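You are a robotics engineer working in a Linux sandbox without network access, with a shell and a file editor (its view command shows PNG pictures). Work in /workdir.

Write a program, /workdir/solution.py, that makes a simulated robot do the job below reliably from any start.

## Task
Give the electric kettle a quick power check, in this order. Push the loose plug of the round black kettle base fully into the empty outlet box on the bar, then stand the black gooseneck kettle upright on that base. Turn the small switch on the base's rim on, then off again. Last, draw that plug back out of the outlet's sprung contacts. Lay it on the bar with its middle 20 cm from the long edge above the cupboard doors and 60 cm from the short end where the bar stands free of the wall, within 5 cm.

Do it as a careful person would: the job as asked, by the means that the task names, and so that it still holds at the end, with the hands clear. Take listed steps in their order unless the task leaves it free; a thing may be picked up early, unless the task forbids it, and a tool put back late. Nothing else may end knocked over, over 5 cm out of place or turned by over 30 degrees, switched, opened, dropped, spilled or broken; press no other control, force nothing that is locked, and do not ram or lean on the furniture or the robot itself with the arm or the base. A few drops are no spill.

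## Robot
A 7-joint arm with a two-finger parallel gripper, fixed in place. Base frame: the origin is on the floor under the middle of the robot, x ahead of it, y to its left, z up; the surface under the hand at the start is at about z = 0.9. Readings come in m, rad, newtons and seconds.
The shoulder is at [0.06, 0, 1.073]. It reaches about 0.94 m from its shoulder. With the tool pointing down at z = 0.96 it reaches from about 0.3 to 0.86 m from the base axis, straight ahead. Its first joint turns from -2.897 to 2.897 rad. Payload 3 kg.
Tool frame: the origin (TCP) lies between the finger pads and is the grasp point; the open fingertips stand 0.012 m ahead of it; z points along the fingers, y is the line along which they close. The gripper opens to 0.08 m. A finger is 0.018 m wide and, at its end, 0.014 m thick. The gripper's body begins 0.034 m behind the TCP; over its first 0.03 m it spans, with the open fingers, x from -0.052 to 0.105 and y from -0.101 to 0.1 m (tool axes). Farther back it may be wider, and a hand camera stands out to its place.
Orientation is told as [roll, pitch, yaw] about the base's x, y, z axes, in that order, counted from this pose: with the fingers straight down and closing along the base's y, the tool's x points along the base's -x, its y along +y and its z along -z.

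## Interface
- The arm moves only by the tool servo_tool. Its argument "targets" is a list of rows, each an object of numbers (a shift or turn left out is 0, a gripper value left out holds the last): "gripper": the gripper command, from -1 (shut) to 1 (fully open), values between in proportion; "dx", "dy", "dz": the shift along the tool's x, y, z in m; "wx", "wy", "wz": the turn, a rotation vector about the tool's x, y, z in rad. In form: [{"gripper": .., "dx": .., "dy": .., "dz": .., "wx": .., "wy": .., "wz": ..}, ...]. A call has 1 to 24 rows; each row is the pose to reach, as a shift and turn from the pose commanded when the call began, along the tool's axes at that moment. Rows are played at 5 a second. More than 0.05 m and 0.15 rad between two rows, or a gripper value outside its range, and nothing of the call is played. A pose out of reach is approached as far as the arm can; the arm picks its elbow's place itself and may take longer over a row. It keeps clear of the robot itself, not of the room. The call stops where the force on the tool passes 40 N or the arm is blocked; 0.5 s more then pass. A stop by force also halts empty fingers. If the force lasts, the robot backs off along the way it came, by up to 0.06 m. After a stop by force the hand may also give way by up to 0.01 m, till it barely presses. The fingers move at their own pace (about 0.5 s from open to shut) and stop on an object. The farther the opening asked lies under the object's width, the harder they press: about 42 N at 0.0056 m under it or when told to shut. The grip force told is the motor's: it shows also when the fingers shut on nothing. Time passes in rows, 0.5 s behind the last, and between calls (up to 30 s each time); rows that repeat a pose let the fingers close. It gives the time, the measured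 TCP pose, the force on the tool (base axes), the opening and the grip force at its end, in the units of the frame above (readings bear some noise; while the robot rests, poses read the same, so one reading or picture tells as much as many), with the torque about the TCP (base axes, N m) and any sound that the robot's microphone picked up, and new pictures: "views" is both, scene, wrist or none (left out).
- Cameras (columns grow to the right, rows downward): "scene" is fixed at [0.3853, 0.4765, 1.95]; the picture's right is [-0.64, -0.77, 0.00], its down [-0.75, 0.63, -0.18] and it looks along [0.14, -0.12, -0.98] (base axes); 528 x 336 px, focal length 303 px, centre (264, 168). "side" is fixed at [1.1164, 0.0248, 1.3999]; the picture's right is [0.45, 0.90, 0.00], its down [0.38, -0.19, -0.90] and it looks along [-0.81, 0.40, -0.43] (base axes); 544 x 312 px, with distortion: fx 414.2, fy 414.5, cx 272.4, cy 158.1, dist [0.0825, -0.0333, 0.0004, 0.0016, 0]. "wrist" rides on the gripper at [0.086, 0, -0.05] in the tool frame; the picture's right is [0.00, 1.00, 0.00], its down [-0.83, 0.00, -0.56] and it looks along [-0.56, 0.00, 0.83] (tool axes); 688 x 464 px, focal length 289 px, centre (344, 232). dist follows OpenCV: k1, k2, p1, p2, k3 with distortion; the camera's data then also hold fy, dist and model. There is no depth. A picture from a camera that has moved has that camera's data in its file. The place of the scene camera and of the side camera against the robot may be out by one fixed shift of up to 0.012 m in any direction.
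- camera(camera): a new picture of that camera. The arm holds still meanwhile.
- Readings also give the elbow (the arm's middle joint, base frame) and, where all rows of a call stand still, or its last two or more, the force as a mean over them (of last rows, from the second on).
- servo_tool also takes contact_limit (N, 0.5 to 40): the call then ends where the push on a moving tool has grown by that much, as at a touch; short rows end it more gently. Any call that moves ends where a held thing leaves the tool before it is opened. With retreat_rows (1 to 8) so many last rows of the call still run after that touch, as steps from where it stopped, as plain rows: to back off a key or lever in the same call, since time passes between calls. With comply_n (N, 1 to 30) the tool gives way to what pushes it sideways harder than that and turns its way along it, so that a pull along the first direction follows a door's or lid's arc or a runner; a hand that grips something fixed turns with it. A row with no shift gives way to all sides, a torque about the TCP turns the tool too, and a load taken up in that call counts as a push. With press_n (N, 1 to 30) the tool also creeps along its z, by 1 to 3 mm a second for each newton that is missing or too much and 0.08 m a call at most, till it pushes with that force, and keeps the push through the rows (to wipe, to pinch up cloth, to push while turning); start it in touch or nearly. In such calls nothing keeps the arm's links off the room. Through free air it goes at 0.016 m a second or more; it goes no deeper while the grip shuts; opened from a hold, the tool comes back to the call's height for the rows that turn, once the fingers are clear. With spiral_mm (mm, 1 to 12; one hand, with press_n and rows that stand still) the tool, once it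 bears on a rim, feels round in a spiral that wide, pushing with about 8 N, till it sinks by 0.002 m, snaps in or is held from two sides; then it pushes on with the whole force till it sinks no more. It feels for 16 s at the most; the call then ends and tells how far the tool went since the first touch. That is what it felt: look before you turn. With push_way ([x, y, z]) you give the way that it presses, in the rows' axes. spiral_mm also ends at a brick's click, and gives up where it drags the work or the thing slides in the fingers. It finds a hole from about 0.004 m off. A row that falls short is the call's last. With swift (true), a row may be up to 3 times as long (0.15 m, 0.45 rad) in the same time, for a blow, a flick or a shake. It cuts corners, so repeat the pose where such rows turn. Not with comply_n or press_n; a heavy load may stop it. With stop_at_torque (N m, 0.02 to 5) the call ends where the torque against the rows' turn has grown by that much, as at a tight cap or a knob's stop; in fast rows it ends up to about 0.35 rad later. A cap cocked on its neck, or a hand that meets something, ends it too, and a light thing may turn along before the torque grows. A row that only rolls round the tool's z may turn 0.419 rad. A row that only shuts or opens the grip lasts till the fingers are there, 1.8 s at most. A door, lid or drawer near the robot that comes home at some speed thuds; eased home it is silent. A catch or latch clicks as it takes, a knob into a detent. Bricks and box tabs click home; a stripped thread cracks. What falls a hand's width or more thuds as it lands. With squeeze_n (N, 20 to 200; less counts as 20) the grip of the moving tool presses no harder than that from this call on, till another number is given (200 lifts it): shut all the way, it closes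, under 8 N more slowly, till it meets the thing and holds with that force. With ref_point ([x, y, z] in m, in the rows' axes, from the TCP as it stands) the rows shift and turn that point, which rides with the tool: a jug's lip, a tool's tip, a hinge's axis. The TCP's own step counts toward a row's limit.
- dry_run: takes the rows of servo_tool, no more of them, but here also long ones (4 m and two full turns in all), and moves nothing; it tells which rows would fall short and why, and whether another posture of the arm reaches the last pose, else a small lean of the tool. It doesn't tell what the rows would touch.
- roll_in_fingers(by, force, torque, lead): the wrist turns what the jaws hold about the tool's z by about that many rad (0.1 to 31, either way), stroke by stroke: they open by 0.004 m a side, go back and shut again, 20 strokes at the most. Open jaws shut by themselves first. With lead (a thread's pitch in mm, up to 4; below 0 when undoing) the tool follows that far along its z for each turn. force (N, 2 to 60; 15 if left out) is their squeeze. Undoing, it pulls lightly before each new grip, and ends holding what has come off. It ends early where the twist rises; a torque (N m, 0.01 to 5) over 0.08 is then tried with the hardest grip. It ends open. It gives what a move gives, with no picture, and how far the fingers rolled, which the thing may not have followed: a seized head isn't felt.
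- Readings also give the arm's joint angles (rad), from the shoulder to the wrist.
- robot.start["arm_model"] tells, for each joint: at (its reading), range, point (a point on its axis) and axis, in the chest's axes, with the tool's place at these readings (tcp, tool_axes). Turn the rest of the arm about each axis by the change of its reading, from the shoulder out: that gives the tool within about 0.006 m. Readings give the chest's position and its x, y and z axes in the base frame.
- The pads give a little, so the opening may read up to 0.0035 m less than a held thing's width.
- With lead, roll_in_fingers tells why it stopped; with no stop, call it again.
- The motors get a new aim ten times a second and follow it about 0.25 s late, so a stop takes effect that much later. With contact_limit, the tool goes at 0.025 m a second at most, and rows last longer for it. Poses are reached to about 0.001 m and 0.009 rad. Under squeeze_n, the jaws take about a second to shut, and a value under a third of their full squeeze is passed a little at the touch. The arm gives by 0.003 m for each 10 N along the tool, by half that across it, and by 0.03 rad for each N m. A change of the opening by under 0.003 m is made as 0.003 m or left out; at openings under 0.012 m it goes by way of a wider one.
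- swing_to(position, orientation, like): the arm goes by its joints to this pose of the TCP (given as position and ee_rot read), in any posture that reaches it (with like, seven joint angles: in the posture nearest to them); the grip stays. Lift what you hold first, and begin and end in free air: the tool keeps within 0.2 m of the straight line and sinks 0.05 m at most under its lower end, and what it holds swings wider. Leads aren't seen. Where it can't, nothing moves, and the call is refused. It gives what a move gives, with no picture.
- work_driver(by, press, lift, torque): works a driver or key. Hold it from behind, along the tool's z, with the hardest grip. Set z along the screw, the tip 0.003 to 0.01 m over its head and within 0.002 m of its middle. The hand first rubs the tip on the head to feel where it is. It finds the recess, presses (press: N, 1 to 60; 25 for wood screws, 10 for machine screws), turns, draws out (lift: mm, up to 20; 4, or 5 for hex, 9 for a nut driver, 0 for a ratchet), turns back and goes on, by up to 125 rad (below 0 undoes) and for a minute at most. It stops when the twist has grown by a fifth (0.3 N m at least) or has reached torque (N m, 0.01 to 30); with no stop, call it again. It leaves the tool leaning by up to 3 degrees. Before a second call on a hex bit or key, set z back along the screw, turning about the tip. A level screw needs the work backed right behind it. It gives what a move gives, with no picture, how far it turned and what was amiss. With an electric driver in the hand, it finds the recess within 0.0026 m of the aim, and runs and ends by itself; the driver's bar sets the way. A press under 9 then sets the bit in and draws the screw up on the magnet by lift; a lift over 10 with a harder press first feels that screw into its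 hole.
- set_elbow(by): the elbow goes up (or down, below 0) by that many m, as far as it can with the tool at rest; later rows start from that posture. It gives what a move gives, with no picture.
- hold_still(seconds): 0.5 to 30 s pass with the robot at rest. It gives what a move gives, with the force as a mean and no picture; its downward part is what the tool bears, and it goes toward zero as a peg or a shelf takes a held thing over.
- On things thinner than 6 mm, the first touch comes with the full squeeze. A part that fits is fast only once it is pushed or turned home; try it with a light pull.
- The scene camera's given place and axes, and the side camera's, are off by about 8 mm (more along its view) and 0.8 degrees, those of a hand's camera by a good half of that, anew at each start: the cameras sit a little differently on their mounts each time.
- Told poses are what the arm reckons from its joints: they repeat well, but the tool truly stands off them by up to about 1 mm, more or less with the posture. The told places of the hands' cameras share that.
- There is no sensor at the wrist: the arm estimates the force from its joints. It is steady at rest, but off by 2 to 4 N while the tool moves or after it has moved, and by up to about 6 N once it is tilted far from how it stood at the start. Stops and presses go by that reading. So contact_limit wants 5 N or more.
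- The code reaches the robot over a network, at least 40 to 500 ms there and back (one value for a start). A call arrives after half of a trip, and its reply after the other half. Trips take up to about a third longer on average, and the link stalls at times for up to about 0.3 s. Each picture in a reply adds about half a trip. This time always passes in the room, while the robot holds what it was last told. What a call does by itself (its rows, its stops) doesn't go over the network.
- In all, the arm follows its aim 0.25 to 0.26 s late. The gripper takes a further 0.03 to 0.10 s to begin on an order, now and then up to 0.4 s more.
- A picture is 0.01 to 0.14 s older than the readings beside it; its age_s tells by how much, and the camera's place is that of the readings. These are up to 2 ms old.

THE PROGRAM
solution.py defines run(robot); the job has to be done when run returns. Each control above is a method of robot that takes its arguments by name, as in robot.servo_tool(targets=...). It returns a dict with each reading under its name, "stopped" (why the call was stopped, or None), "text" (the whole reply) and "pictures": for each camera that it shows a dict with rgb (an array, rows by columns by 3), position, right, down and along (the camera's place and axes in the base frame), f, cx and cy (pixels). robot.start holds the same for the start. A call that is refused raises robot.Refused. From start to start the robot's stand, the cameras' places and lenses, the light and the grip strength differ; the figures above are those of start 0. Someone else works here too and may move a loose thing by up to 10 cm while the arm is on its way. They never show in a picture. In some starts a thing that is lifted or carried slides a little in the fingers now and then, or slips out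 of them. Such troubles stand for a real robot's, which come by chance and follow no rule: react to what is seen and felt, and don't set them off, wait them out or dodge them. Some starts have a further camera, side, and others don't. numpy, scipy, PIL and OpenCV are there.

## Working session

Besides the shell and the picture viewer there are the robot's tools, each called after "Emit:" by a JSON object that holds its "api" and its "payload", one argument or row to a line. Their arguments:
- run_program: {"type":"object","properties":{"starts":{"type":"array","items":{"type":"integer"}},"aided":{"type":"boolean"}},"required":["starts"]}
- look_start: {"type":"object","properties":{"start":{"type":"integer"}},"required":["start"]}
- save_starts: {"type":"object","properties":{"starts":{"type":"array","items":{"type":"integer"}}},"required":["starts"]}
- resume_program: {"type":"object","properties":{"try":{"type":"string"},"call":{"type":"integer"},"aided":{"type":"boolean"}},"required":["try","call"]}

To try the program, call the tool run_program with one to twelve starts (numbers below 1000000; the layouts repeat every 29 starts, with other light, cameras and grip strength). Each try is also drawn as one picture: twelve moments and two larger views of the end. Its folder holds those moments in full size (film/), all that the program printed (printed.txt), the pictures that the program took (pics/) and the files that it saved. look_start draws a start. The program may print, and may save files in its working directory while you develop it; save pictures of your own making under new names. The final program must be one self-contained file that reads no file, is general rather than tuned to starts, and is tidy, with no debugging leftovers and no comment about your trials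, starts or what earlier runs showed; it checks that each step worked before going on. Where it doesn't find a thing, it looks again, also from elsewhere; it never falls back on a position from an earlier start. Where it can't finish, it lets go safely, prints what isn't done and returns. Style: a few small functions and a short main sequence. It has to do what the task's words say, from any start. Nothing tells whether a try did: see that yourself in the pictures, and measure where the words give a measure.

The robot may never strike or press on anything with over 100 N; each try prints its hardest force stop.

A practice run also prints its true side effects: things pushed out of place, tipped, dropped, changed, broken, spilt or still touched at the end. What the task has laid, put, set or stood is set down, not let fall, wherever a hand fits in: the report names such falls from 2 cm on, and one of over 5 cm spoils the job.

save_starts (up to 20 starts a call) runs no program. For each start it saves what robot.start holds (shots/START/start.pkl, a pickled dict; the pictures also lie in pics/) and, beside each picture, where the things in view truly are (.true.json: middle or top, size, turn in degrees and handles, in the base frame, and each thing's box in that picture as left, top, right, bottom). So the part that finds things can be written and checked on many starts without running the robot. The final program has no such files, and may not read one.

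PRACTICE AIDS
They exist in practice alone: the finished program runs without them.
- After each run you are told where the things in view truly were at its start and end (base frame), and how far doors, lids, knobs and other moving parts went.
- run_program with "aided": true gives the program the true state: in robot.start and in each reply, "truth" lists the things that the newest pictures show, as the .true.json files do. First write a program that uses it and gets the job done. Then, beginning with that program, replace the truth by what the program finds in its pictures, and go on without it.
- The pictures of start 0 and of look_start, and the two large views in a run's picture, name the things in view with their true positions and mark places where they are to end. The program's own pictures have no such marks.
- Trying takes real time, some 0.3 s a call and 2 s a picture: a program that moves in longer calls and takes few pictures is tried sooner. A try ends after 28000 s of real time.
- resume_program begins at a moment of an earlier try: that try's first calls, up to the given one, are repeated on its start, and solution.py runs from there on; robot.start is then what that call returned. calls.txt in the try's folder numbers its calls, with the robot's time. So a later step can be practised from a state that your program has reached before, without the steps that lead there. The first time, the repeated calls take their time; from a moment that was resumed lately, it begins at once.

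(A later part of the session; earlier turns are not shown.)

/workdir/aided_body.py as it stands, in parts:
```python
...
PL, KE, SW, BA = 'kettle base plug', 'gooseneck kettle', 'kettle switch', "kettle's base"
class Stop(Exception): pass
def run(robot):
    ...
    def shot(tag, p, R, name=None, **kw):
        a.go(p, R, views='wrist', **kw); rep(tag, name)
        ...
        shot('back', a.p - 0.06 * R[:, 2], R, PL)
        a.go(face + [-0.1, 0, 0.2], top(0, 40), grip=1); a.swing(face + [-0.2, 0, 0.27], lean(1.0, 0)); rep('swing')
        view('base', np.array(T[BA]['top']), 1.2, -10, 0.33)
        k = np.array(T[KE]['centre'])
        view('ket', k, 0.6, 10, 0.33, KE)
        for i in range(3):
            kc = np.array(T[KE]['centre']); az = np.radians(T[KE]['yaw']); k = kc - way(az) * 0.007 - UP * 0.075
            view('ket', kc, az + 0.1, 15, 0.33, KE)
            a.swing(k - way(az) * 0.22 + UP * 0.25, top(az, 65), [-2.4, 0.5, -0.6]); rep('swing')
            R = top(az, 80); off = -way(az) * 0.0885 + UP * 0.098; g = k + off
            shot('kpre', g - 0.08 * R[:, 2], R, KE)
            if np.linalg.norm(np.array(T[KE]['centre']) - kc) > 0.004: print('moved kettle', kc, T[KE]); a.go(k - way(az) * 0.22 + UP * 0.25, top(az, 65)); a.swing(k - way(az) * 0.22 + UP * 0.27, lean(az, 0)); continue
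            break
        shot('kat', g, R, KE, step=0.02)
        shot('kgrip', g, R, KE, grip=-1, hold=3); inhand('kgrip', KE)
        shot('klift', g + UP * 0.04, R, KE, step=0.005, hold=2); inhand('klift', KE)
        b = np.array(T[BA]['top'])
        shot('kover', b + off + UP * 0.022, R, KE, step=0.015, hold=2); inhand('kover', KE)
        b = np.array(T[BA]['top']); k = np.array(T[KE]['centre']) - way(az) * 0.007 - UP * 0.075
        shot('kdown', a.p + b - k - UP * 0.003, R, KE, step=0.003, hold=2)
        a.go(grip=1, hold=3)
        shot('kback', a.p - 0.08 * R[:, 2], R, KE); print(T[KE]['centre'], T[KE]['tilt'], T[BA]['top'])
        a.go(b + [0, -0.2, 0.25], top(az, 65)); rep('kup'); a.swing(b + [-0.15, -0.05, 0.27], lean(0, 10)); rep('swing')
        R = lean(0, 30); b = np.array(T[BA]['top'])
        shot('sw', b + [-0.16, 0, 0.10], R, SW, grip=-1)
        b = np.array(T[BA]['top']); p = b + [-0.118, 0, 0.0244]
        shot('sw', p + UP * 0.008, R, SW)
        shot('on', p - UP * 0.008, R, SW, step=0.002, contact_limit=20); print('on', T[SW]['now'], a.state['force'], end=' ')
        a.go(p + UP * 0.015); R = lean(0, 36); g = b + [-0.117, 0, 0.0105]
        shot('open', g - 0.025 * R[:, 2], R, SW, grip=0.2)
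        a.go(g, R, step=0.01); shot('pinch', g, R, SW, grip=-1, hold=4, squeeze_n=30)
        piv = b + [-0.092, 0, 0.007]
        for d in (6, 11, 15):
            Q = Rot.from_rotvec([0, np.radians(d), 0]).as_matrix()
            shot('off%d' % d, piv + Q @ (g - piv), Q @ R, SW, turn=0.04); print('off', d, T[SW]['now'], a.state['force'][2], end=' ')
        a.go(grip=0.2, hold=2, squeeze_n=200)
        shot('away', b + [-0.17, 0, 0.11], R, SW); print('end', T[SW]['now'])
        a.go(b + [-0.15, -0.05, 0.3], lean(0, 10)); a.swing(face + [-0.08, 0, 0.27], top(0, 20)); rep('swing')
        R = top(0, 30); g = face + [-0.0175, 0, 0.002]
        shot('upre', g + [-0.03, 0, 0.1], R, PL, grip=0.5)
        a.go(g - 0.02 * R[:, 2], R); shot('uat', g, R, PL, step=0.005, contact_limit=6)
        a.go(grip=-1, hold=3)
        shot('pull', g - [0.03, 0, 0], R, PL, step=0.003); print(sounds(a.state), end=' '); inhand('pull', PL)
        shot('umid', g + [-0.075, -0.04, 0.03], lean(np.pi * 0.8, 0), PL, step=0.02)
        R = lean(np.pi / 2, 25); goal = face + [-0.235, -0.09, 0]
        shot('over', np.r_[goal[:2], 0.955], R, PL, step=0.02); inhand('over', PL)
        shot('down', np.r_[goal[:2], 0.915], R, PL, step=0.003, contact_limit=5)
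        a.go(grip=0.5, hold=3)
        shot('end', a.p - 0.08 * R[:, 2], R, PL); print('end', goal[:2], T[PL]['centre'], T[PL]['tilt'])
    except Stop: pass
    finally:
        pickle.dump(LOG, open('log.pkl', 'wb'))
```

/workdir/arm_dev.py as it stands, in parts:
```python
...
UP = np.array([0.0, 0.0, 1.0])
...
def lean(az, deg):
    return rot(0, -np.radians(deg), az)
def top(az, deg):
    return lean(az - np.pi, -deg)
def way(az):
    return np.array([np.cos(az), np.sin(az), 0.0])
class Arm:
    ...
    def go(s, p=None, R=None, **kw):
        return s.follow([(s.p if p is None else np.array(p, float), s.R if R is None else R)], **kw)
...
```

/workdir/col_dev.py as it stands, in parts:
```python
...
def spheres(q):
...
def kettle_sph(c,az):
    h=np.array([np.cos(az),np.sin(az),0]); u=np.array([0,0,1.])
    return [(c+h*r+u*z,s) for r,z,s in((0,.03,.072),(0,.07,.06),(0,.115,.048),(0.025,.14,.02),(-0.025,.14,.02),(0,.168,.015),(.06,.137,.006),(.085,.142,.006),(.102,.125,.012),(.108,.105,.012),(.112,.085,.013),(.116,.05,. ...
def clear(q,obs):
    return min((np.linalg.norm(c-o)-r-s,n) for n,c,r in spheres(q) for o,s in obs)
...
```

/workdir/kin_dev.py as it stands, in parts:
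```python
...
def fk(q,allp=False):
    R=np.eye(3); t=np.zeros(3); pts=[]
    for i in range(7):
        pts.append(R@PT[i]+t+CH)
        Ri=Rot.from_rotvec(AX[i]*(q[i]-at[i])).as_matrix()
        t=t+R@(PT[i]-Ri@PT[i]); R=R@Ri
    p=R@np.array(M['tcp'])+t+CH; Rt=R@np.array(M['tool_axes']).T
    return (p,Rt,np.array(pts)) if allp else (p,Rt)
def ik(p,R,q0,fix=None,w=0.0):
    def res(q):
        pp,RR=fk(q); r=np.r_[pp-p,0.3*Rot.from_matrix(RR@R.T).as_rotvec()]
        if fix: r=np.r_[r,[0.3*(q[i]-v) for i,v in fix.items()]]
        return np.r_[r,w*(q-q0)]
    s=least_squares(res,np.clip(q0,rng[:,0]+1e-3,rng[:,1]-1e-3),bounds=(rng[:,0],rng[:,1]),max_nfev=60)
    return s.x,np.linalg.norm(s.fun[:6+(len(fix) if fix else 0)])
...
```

View /workdir/runs/015_start4/film.png

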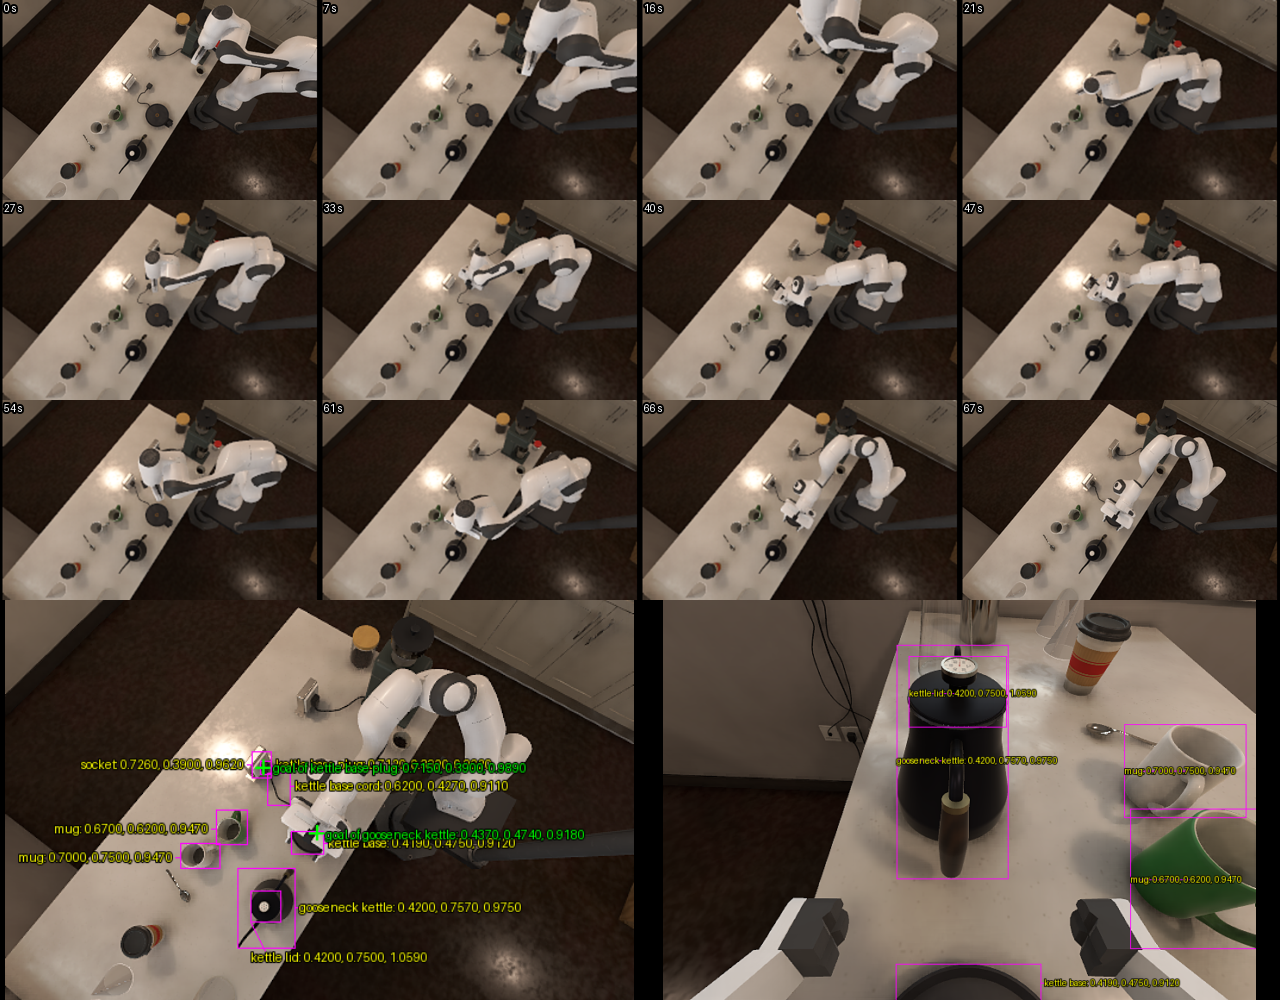

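```bash
cd /workdir; grep -h " q \[" runs/00[6-9]*/printed.txt runs/010*/printed.txt | sed -E 's/ F .* q / q /' | cut -c1-170 | tail -30; cat > /tmp/k1.py <<'E'
import sys; sys.path.insert(0,'/workdir')
from col_dev import *
from arm_dev import top, way, UP, lean
np.set_printoptions(precision=2,suppress=True,linewidth=200)
r=np.random.default_rng(0)
def low(q): return min((c[2]-rr,n) for n,c,rr in spheres(q) if c[0]>0.22 and n!='hand')
for nm,p,R in (('at',[0.42,0.6115,0.998],top(np.pi/2,80)),('over',[0.435,0.336,1.016],top(np.pi/2,80)),('back',[0.435,0.256,1.03],top(np.pi/2,80))):
    print(nm)
    for q3 in np.arange(-1.2,1.21,0.4):
        seen=[]
        for k in range(8):
            q0=np.array([r.uniform(-1,1.5),r.uniform(0,1.2),q3,2,r.uniform(-2.5,2.5),r.uniform(-.3,1.2),r.uniform(-3,2)])
            q,e=ik(np.array(p),R,q0,{2:q3})
            if e<1e-3 and all(np.abs(q-s).max()>0.1 for s in seen):
                seen.append(q); P=fk(q,True)[2]
                if P[3,2]>1.1 and abs(q[0])<1.8: print('  ',q,'elbow',P[3],'low %.3f %s'%low(q))
E
python /tmp/k1.py
```

```text
up t 33.6 p [0.6001, 0.3502, 1.1499] rot [0.002, -0.002, 2.515] q [0.656, 0.269, -0.096, 1.51, 0.028, 1.367, -1.957] []
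pre t 36.5 p [0.4703, 0.5064, 1.0851] rot [0.0, -0.785, 1.566] q [0.742, 0.112, 0.099, 2.063, 1.016, 0.574, -1.503] []
at t 39.0 p [0.4701, 0.5916, 1.0006] rot [0.0, -0.783, 1.567] q [0.841, 0.414, 0.119, 1.857, 1.107, 0.431, -1.564] ['mean force: [0.03, -1.11, -1.25]']
grip t 41.0 p [0.4702, 0.5915, 1.0007] rot [0.0, -0.786, 1.567] q [0.841, 0.414, 0.12, 1.857, 1.107, 0.433, -1.564] ['mean force: [-0.28, -1.83, -0.67]']
lift t 42.8 p [0.4709, 0.5912, 1.0169] rot [-0.002, -0.785, 1.569] q [0.845, 0.387, 0.11, 1.857, 1.072, 0.449, -1.522] ['mean force: [0.57, -1.47, -1.13]']
lift t 45.2 p [0.471, 0.592, 1.04] rot [0.003, -0.784, 1.568] q [0.85, 0.354, 0.096, 1.852, 1.018, 0.482, -1.459] ['mean force: [-0.2, 0.3, -9.87]']
wait t 52.6 p [0.4711, 0.5919, 1.04] rot [0.003, -0.784, 1.568] q [0.85, 0.354, 0.096, 1.852, 1.018, 0.482, -1.459] ['mean force: [-0.47, 0.37, -9.67]']
over t 57.6 p [0.486, 0.3173, 1.0397] rot [-0.003, -0.784, 1.578] q [0.55, -0.108, -0.044, 2.398, 1.105, 0.759, -1.878] ['mean force: [-1.36, 4.23, -4.47]']
down t 60.5 p [0.4877, 0.3133, 1.021] rot [-0.017, -0.789, 1.585] q [0.55, -0.077, -0.045, 2.41, 1.159, 0.735, -1.95] ['mean force: [-1.45, -5.31, -0.13]']
open t 63.5 p [0.4875, 0.3137, 1.0208] rot [-0.028, -0.785, 1.593] q [0.552, -0.079, -0.044, 2.412, 1.159, 0.728, -1.955] ['mean force: [0.68, -2.16, -2.61]']
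back t 65.1 p [0.4874, 0.2442, 1.0892] rot [0.005, -0.785, 1.569] q [0.452, -0.265, -0.122, 2.435, 0.941, 0.927, -1.817] []
shut t 4.3 p [0.5498, 0.2804, 1.2502] rot [0.0, 0.002, -0.002] q [0.23, 0.026, 0.295, 1.578, -0.007, 1.541, 0.527] ['mean force: [-0.36, -0.16, -0.1]']
shut t 6.1 p [0.5498, 0.2804, 1.2502] rot [0.0, 0.002, -0.002] q [0.23, 0.026, 0.295, 1.578, -0.007, 1.541, 0.527] ['mean force: [-0.39, -0.15, -0.09]']
x t 8.4 p [0.7095, 0.2154, 1.2681] rot [0.002, 0.002, -0.295] q [0.258, 0.719, 0.183, 0.48, -0.126, 1.95, 0.646] ['out of reach, approached as far as the arm can: row 5 (
x t 12.2 p [0.7093, 0.2157, 1.2379] rot [0.005, 0.0, 1.277] q [0.143, 0.543, 0.309, 0.885, -0.157, 1.737, -0.894] []
x t 16.2 p [0.7984, 0.1695, 1.269] rot [0.009, -0.799, -0.302] q [0.283, 0.291, 0.005, 1.44, -0.586, 0.789, 0.873] []
x t 20.2 p [0.795, 0.1893, 1.269] rot [-0.798, 0.002, 1.274] q [0.194, 0.309, 0.155, 1.41, -0.663, 0.843, -0.648] []
at
   [ 1.66  0.54 -0.8   2.02  2.38  1.07  0.78] elbow [0.1  0.22 1.31] low 0.953 box
   [ 1.3   0.43 -0.4   2.    2.29  0.94  0.66] elbow [0.15 0.19 1.33] low 0.953 box
   [ 0.93  0.41 -0.    1.98  2.23  0.84  0.58] elbow [0.18 0.16 1.33] low 0.953 box
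   [0.57 0.44 0.4  1.96 2.18 0.73 0.49] elbow [0.21 0.14 1.33] low 0.953 box
   [0.23 0.56 0.8  1.94 2.12 0.58 0.37] elbow [0.26 0.11 1.31] low 0.953 box
   [-0.06  0.88  1.2   1.88  2.06  0.3   0.13] elbow [0.33 0.06 1.25] low 0.953 box
over
   [ 1.63 -0.11 -1.2   2.57  1.78  1.1   0.58] elbow [ 0.14 -0.    1.39] low 0.971 box
   [ 1.22 -0.06 -0.8   2.57  1.8   1.15  0.59] elbow [0.13 0.02 1.39] low 0.971 box
   [ 0.82 -0.04 -0.4   2.58  1.81  1.18  0.59] elbow [0.13 0.02 1.39] low 0.971 box
   [ 0.42 -0.04  0.    2.58  1.82  1.19  0.6 ] elbow [0.12 0.03 1.39] low 0.971 box
   [ 0.02 -0.05  0.4   2.58  1.83  1.21  0.6 ] elbow [0.12 0.03 1.39] low 0.971 box
   [-0.39 -0.06  0.8   2.58  1.84  1.23  0.6 ] elbow [0.12 0.04 1.39] low 0.971 box
   [-0.87  1.18  1.2   2.27 -2.16 -0.43 -2.56] elbow [ 0.31 -0.18  1.17] low 0.882 l5
   [-0.79 -0.12  1.2   2.58  1.86  1.29  0.62] elbow [0.11 0.06 1.39] low 0.971 box
back
   [ 1.44 -0.42 -1.2   2.66  1.45  0.95  0.65] elbow [ 0.12 -0.11  1.37] low 0.985 box
   [ 1.01 -0.21 -0.8   2.66  1.56  1.18  0.64] elbow [ 0.11 -0.04  1.39] low 0.985 box
   [ 0.6  -0.16 -0.4   2.66  1.6   1.26  0.64] elbow [ 0.1  -0.01  1.4 ] low 0.985 box
   [ 0.2  -0.14  0.    2.66  1.63  1.31  0.64] elbow [0.1  0.01 1.4 ] low 0.985 box
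   [-0.21 -0.16  0.4   2.66  1.65  1.37  0.64] elbow [0.09 0.03 1.4 ] low 0.985 box
   [-0.62 -0.21  0.8   2.66  1.69  1.45  0.65] elbow [0.09 0.05 1.39] low 0.985 box
   [-1.05 -0.43  1.2   2.67  1.8   1.67  0.68] elbow [0.08 0.13 1.37] low 0.985 box
```

```bash
cd /workdir; sed -i 's/\[-2.4, 0.5, -0.6\]/[2.0, 0.9, 0.55]/' aided_body.py; sed -i "s/shot('kpre', g - 0.08 \* R\[:, 2\], R, KE)/shot('kpre', g - 0.08 * R[:, 2], R, KE, step=0.02)/" aided_body.py; cat arm_dev.py aided_body.py > solution.py
```

```text
(no output)
```

Emit:
{"api": "run_program", "payload": {
  "starts": [3,4],
  "aided": true
}}

```text
start 3: the program ran to its end; ended at 120 s after 56 calls; force stops 0; side effects: kettle base plug is still touched; kettle is still touched; picture: runs/016_start3/film.png
truly, at the start (base frame, m): kettle base plug middle [0.65, 0.281, 0.921], turned 180.0 degrees; socket middle [0.776, 0.34, 0.962], turned -90.0 degrees; gooseneck kettle middle [0.47, 0.707, 0.975], turned 90.0 degrees; kettle's base top [0.485, 0.425, 0.918], turned 90.0 degrees; kettle switch middle [0.377, 0.425, 0.925], turned to -0.0 degrees (shut 0.0, open 14.0); hopper lid middle [0.535, -0.16, 1.256], turned 90.0 degrees; grinder switch middle [0.438, -0.16, 1.102], turned to 0.0 degrees (shut 0.0, open 60.0); burr grinder middle [0.513, -0.16, 1.074], turned 90.0 degrees; steel grounds cup middle [0.47, -0.16, 0.957], turned 90.0 degrees; dosing cup middle [0.4, -0.03, 0.925], turned 90.0 degrees; dial middle [0.4, -0.29, 0.948], turned to 0.0 degrees (shut 0.0, open 355.0); kitchen timer middle [0.4, -0.29, 0.917], turned -100.0 degrees; burr grinder cord middle [0.683, -0.038, 0.906]; lid middle [0.72, -0.275, 1.017], turned -90.0 degrees; burr grinder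 plug middle [0.762, 0.02, 0.962], turned -90.0 degrees
truly, at the end (base frame, m): kettle base plug middle [0.733, 0.34, 0.962], turned -90.0 degrees; socket middle [0.776, 0.34, 0.962], turned -90.0 degrees; gooseneck kettle middle [0.482, 0.428, 0.993], turned 79.0 degrees; kettle's base top [0.487, 0.424, 0.918], turned 90.0 degrees; kettle switch middle [0.379, 0.425, 0.925], turned to -0.0 degrees (shut 0.0, open 14.0); kettle base cord middle [0.659, 0.385, 0.911]; mug middle [0.72, 0.57, 0.947], turned -70.0 degrees; kettle base middle [0.469, 0.424, 0.912], turned 90.0 degrees; kettle lid middle [0.48, 0.421, 1.077], turned 79.0 degrees; burr grinder plug middle [0.762, 0.02, 0.962], turned -90.0 degrees; mug middle [0.75, 0.7, 0.947], turned -120.0 degrees; burr grinder cord middle [0.683, -0.038, 0.906]
truly, parts that move: kettle switch turns from 0 (shut) to 14 (open) degrees: -0 at the start, -0 to 14 on the way, -0 at the end; grinder switch turns from 0 (shut) to 60 (open) degrees: 0 at the start, 0 to 0 on the way, 0 at the end; dial turns from 0 (shut) to 355 (open) degrees: 0 at the start, 0 to 0 on the way, 0 at the end; cup cupboard door turns from 0 (shut) to 108 (open) degrees: 0 at the start, 0 to 0 on the way, 0 at the end
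lift [ 8. -1. 12.] 180.0 1 0.036 ; mid [ 9. -0. 12.] -127.0 31 0.036 ; front [ 8.  0. 13.] -90.0 91 0.0361 ; near [ 8.  0. 12.] -90.0 91 0.0361 ; ['heard: snap'] [0.762, 0.34, 0.962]
kgrip [ -6.   0. 100.] 90.0 0 0.0 ; klift [ -7.   1. 100.] 89.0 1 0.0 ; kover [ -8.   2. 100.] 89.0 1 0.0 ; [0.486, 0.432, 0.993] 0 [0.486, 0.425, 0.918]
on 14.0 [0.9, -1.4, 7.2] off 6 8.6 0.6 off 11 3.2 2.8 off 15 -0.0 -0.1 end -0.0
pull ['the forearm leant on something, up to 12 N', 'heard: pop']

start 4: the program ran to its end; ended at 133 s after 56 calls; force stops 0; side effects: kettle base plug is still touched; kettle is still touched; picture: runs/016_start4/film.png
truly, at the start (base frame, m): kettle base plug middle [0.6, 0.33, 0.921], turned 180.0 degrees; socket middle [0.726, 0.39, 0.962], turned -90.0 degrees; gooseneck kettle middle [0.42, 0.757, 0.975], turned 90.0 degrees; kettle's base top [0.435, 0.475, 0.918], turned 90.0 degrees; kettle switch middle [0.327, 0.475, 0.925], turned to -0.0 degrees (shut 0.0, open 14.0); hopper lid middle [0.485, -0.11, 1.256], turned 90.0 degrees; grinder switch middle [0.388, -0.11, 1.102], turned to 0.0 degrees (shut 0.0, open 60.0); burr grinder middle [0.463, -0.11, 1.074], turned 90.0 degrees; dosing cup middle [0.35, 0.02, 0.925], turned 90.0 degrees; steel grounds cup middle [0.42, -0.11, 0.957], turned 90.0 degrees; burr grinder plug middle [0.712, 0.07, 0.962], turned -90.0 degrees; burr grinder cord middle [0.633, 0.012, 0.906]; dial middle [0.35, -0.24, 0.948], turned to 0.0 degrees (shut 0.0, open 355.0)
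truly, at the end (base frame, m): kettle base plug middle [0.683, 0.39, 0.962], turned -90.0 degrees; socket middle [0.726, 0.39, 0.962], turned -90.0 degrees; gooseneck kettle middle [0.436, 0.477, 0.993], turned 83.0 degrees; kettle's base top [0.437, 0.474, 0.918], turned 90.0 degrees; kettle switch middle [0.329, 0.474, 0.925], turned to -0.0 degrees (shut 0.0, open 14.0); kettle base cord middle [0.61, 0.435, 0.912]; mug middle [0.67, 0.62, 0.947], turned -70.0 degrees; kettle base middle [0.419, 0.474, 0.912], turned 90.0 degrees; kettle lid middle [0.435, 0.471, 1.077], turned 83.0 degrees; burr grinder plug middle [0.712, 0.07, 0.962], turned -90.0 degrees; mug middle [0.7, 0.75, 0.947], turned -120.0 degrees; burr grinder cord middle [0.633, 0.012, 0.906]
truly, parts that move: kettle switch turns from 0 (shut) to 14 (open) degrees: -0 at the start, -0 to 14 on the way, -0 at the end; grinder switch turns from 0 (shut) to 60 (open) degrees: 0 at the start, 0 to 0 on the way, 0 at the end; dial turns from 0 (shut) to 355 (open) degrees: 0 at the start, 0 to 0 on the way, 0 at the end; cup cupboard door turns from 0 (shut) to 108 (open) degrees: 0 at the start, 0 to 0 on the way, 0 at the end
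lift [ 8.  1. 13.] 180.0 1 0.036 ; mid [ 6.  0. 14.] -127.0 31 0.036 ; front [ 7.  0. 13.] -90.0 91 0.036 ; near [ 7.  1. 13.] -90.0 91 0.036 ; ['heard: snap'] [0.712, 0.39, 0.962]
kgrip [-5. -0. 99.] 90.0 0 0.0 ; klift [-6.  1. 99.] 90.0 1 0.0 ; kover [-6.  0. 99.] 90.0 1 0.0 ; [0.437, 0.481, 0.993] 0 [0.437, 0.474, 0.918]
on 14.0 [-0.3, -2.1, 7.3] off 6 8.7 -0.6 off 11 3.3 -0.3 off 15 -0.0 -0.7 end -0.0
pull ['the forearm leant on something, up to 10 N', 'heard: pop']
```

```bash
cd /workdir; for s in 3 4; do cut -c1-230 runs/016_start$s/log.txt | tail -24 | awk '{print $1, $2, $(NF-6),$(NF-5),$(NF-4),$(NF-3),$(NF-2),$(NF-1),$NF}' | tr '\n' '|'; echo; done; cat > /tmp/k2.py <<'E'
import sys; sys.path.insert(0,'/workdir')
from col_dev import *
from arm_dev import top, way, UP, lean
np.set_printoptions(precision=2,suppress=True,linewidth=200)
for sh in ([0,0,0],[0.05,0,0],[0,0.05,0]):
  face=np.array([0.715,0.34,0.962])+sh; b=np.array([0.437,0.425,0.918])+sh
  for t in (30,20,10):
    out=[]
    for q3 in (-0.4,0,0.4):
        q,e=ik(face+[-0.05,0,0.005],top(0,t),np.array([0.4,0.4,q3,1.9,-0.6,0.6,-2.2]),{2:q3})
        out.append([round(clear(q,kettle_sph(b,np.radians(h)))[0]*1000) for h in (-90,-115,-130)])
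    print(sh,t,out,q)
E
python /tmp/k2.py
```

```text
ket 56.3 [0.644, 0.34, 0.276, 1.443, 0.099, 1.182, -0.808]|swing 59.9 [0.597, -0.024, 0.15, 2.135, 1.503, 0.731, 1.236]|kpre 62.2 [0.698, 0.316, 0.066, 2.094, 2.065, 0.937, 0.627]|kat 63.8 [0.766, 0.487, 0.115, 1.864, 2.115, 0.826, 0.628]|kgrip 65.6 [0.768, 0.485, 0.113, 1.864, 2.112, 0.82, 0.634]|klift 69.2 [0.764, 0.419, 0.124, 1.866, 2.073, 0.782, 0.709]|kover 74.5 [0.435, 0.024, -0.061, 2.433, 1.754, 1.201, 0.686]|kdown 77.1 [0.426, 0.073, -0.063, 2.438, 1.778, 1.23, 0.628]|kback 81.3 [0.323, -0.014, -0.152, 2.512, 1.606, 1.328, 0.651]|kup 82.8 [0.278, -0.344, -0.11, 2.412, 1.211, 1.204, 1.178]|swing 85.4 [0.923, -0.365, 0.059, 2.182, -0.136, 1.227, 1.019]|sw 87.2 [0.801, -0.15, 0.302, 2.454, -0.682, 0.7, 1.606]|sw 88.4 [0.728, 0.051, 0.271, 2.414, -0.918, 0.574, 1.754]|on 91.0 [0.73, 0.082, 0.265, 2.412, -0.969, 0.56, 1.803]|open 92.9 [0.756, 0.038, 0.291, 2.436, -1.1, 0.62, 1.953]|pinch 96.8 [0.742, 0.105, 0.272, 2.409, -1.178, 0.599, 2.005]|off6 98.2 [0.714, 0.098, 0.279, 2.409, -0.997, 0.557, 1.829]|off11 99.6 [0.688, 0.093, 0.291, 2.403, -0.812, 0.541, 1.656]|off15 100.9 [0.67, 0.093, 0.302, 2.398, -0.679, 0.543, 1.536]|away 103.7 [0.747, -0.19, 0.398, 2.478, -0.799, 0.724, 1.733]|swing 111.0 [0.572, 0.319, -0.038, 1.326, -0.178, 1.203, -2.562]|upre 112.8 [0.576, 0.4, -0.08, 1.695, -0.377, 0.62, -2.367]|uat 115.7 [0.578, 0.604, -0.124, 1.639, -0.382, 0.466, -2.34]|pull 120.3 [0.614, 0.532, -0.141, 1.759, -0.424, 0.429, -2.281]|
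ket 61.6 [0.749, 0.382, 0.286, 1.388, 0.061, 1.182, -0.686]|swing 65.3 [0.78, -0.016, 0.129, 2.128, 1.581, 0.588, 1.243]|kpre 67.8 [0.761, 0.328, 0.148, 2.066, 2.192, 0.829, 0.56]|kat 69.6 [0.831, 0.52, 0.183, 1.805, 2.224, 0.712, 0.562]|kgrip 72.4 [0.831, 0.52, 0.183, 1.805, 2.22, 0.71, 0.562]|klift 75.4 [0.824, 0.456, 0.197, 1.806, 2.171, 0.674, 0.642]|kover 81.2 [0.501, -0.03, 0.037, 2.494, 1.895, 1.103, 0.648]|kdown 84.3 [0.496, 0.026, 0.033, 2.498, 1.92, 1.136, 0.585]|kback 89.2 [0.396, -0.096, -0.056, 2.608, 1.738, 1.225, 0.63]|kup 91.0 [0.339, -0.461, -0.01, 2.524, 1.3, 1.093, 1.216]|swing 94.0 [1.016, -0.302, 0.108, 2.115, -0.133, 1.255, 1.159]|sw 96.0 [0.942, -0.065, 0.311, 2.347, -0.691, 0.806, 1.728]|sw 97.4 [0.887, 0.108, 0.265, 2.328, -0.88, 0.677, 1.841]|on 100.3 [0.888, 0.136, 0.26, 2.328, -0.918, 0.661, 1.88]|open 102.7 [0.923, 0.105, 0.281, 2.344, -1.023, 0.731, 2.002]|pinch 106.9 [0.911, 0.161, 0.26, 2.327, -1.087, 0.702, 2.04]|off6 108.5 [0.876, 0.152, 0.271, 2.325, -0.937, 0.658, 1.894]|off11 110.1 [0.841, 0.145, 0.286, 2.321, -0.778, 0.634, 1.745]|off15 111.6 [0.817, 0.143, 0.298, 2.318, -0.667, 0.625, 1.642]|away 114.8 [0.913, -0.089, 0.386, 2.358, -0.791, 0.85, 1.829]|swing 122.5 [0.712, 0.267, -0.079, 1.395, -0.197, 1.204, -2.459]|upre 124.5 [0.714, 0.354, -0.117, 1.754, -0.429, 0.641, -2.232]|uat 127.9 [0.679, 0.555, -0.129, 1.71, -0.473, 0.482, -2.176]|pull 132.8 [0.716, 0.489, -0.141, 1.813, -0.515, 0.459, -2.115]|
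[0, 0, 0] 30 [[-23, 7, 12], [-9, 23, 36], [4, 35, 53]] [ 0.15  0.44  0.4   1.91 -0.9   0.51 -1.93]
[0, 0, 0] 20 [[15, 18, 18], [16, 31, 31], [21, 45, 45]] [ 0.17  0.46  0.4   1.84 -0.59  0.65 -2.21]
[0, 0, 0] 10 [[45, 45, 45], [52, 52, 52], [57, 62, 62]] [ 0.18  0.51  0.4   1.72 -0.38  0.83 -2.38]
[0.05, 0, 0] 30 [[-25, -4, -4], [-17, 12, 22], [-5, 27, 42]] [ 0.14  0.56  0.4   1.73 -0.87  0.56 -2.03]
[0.05, 0, 0] 20 [[12, 13, 13], [16, 25, 25], [18, 39, 39]] [ 0.16  0.59  0.4   1.64 -0.59  0.71 -2.27]
[0.05, 0, 0] 10 [[45, 45, 45], [49, 49, 49], [57, 59, 59]] [ 0.18  0.65  0.4   1.49 -0.4   0.92 -2.43]
[0, 0.05, 0] 30 [[-21, 8, 15], [-6, 25, 40], [7, 39, 57]] [ 0.24  0.51  0.4   1.79 -0.9   0.59 -1.9 ]
[0, 0.05, 0] 20 [[17, 21, 21], [17, 35, 35], [24, 51, 51]] [ 0.25  0.54  0.4   1.71 -0.61  0.72 -2.15]
[0, 0.05, 0] 10 [[47, 47, 47], [55, 55, 55], [58, 66, 66]] [ 0.26  0.59  0.4   1.58 -0.41  0.9  -2.32]
```

```bash
cd /workdir; python - <<'E'
b=open('aided_body.py').read()
b=b.replace("""        shot('kover', b + off + UP * 0.022""","""        az = np.radians(72); R = top(az, 80); off = -way(az) * 0.0885 + UP * 0.098
        shot('kover', b + off + UP * 0.022""")
b=b.replace("R = lean(0, 36)","R = lean(0, 32)").replace("a.go(b + [0, -0.2, 0.25], top(az, 65))","a.go(b - way(az) * 0.2 + UP * 0.25, top(az, 65))")
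b=b.replace("R = top(0, 30); g = face + [-0.0175, 0, 0.002]","R = top(0, 15); g = face + [-0.016, 0, 0.011]")
b=b.replace("R = lean(np.pi / 2, 25)","R = lean(np.pi / 2, 28)").replace("shot('umid', g + [-0.075, -0.04, 0.03], lean(np.pi * 0.8, 0), PL, step=0.02)","shot('umid', g + [-0.075, -0.05, 0.0], lean(np.pi * 0.7, 0), PL, step=0.02)")
open('aided_body.py','w').write(b)
E
cat arm_dev.py aided_body.py > solution.py
```

```text
(no output)
```

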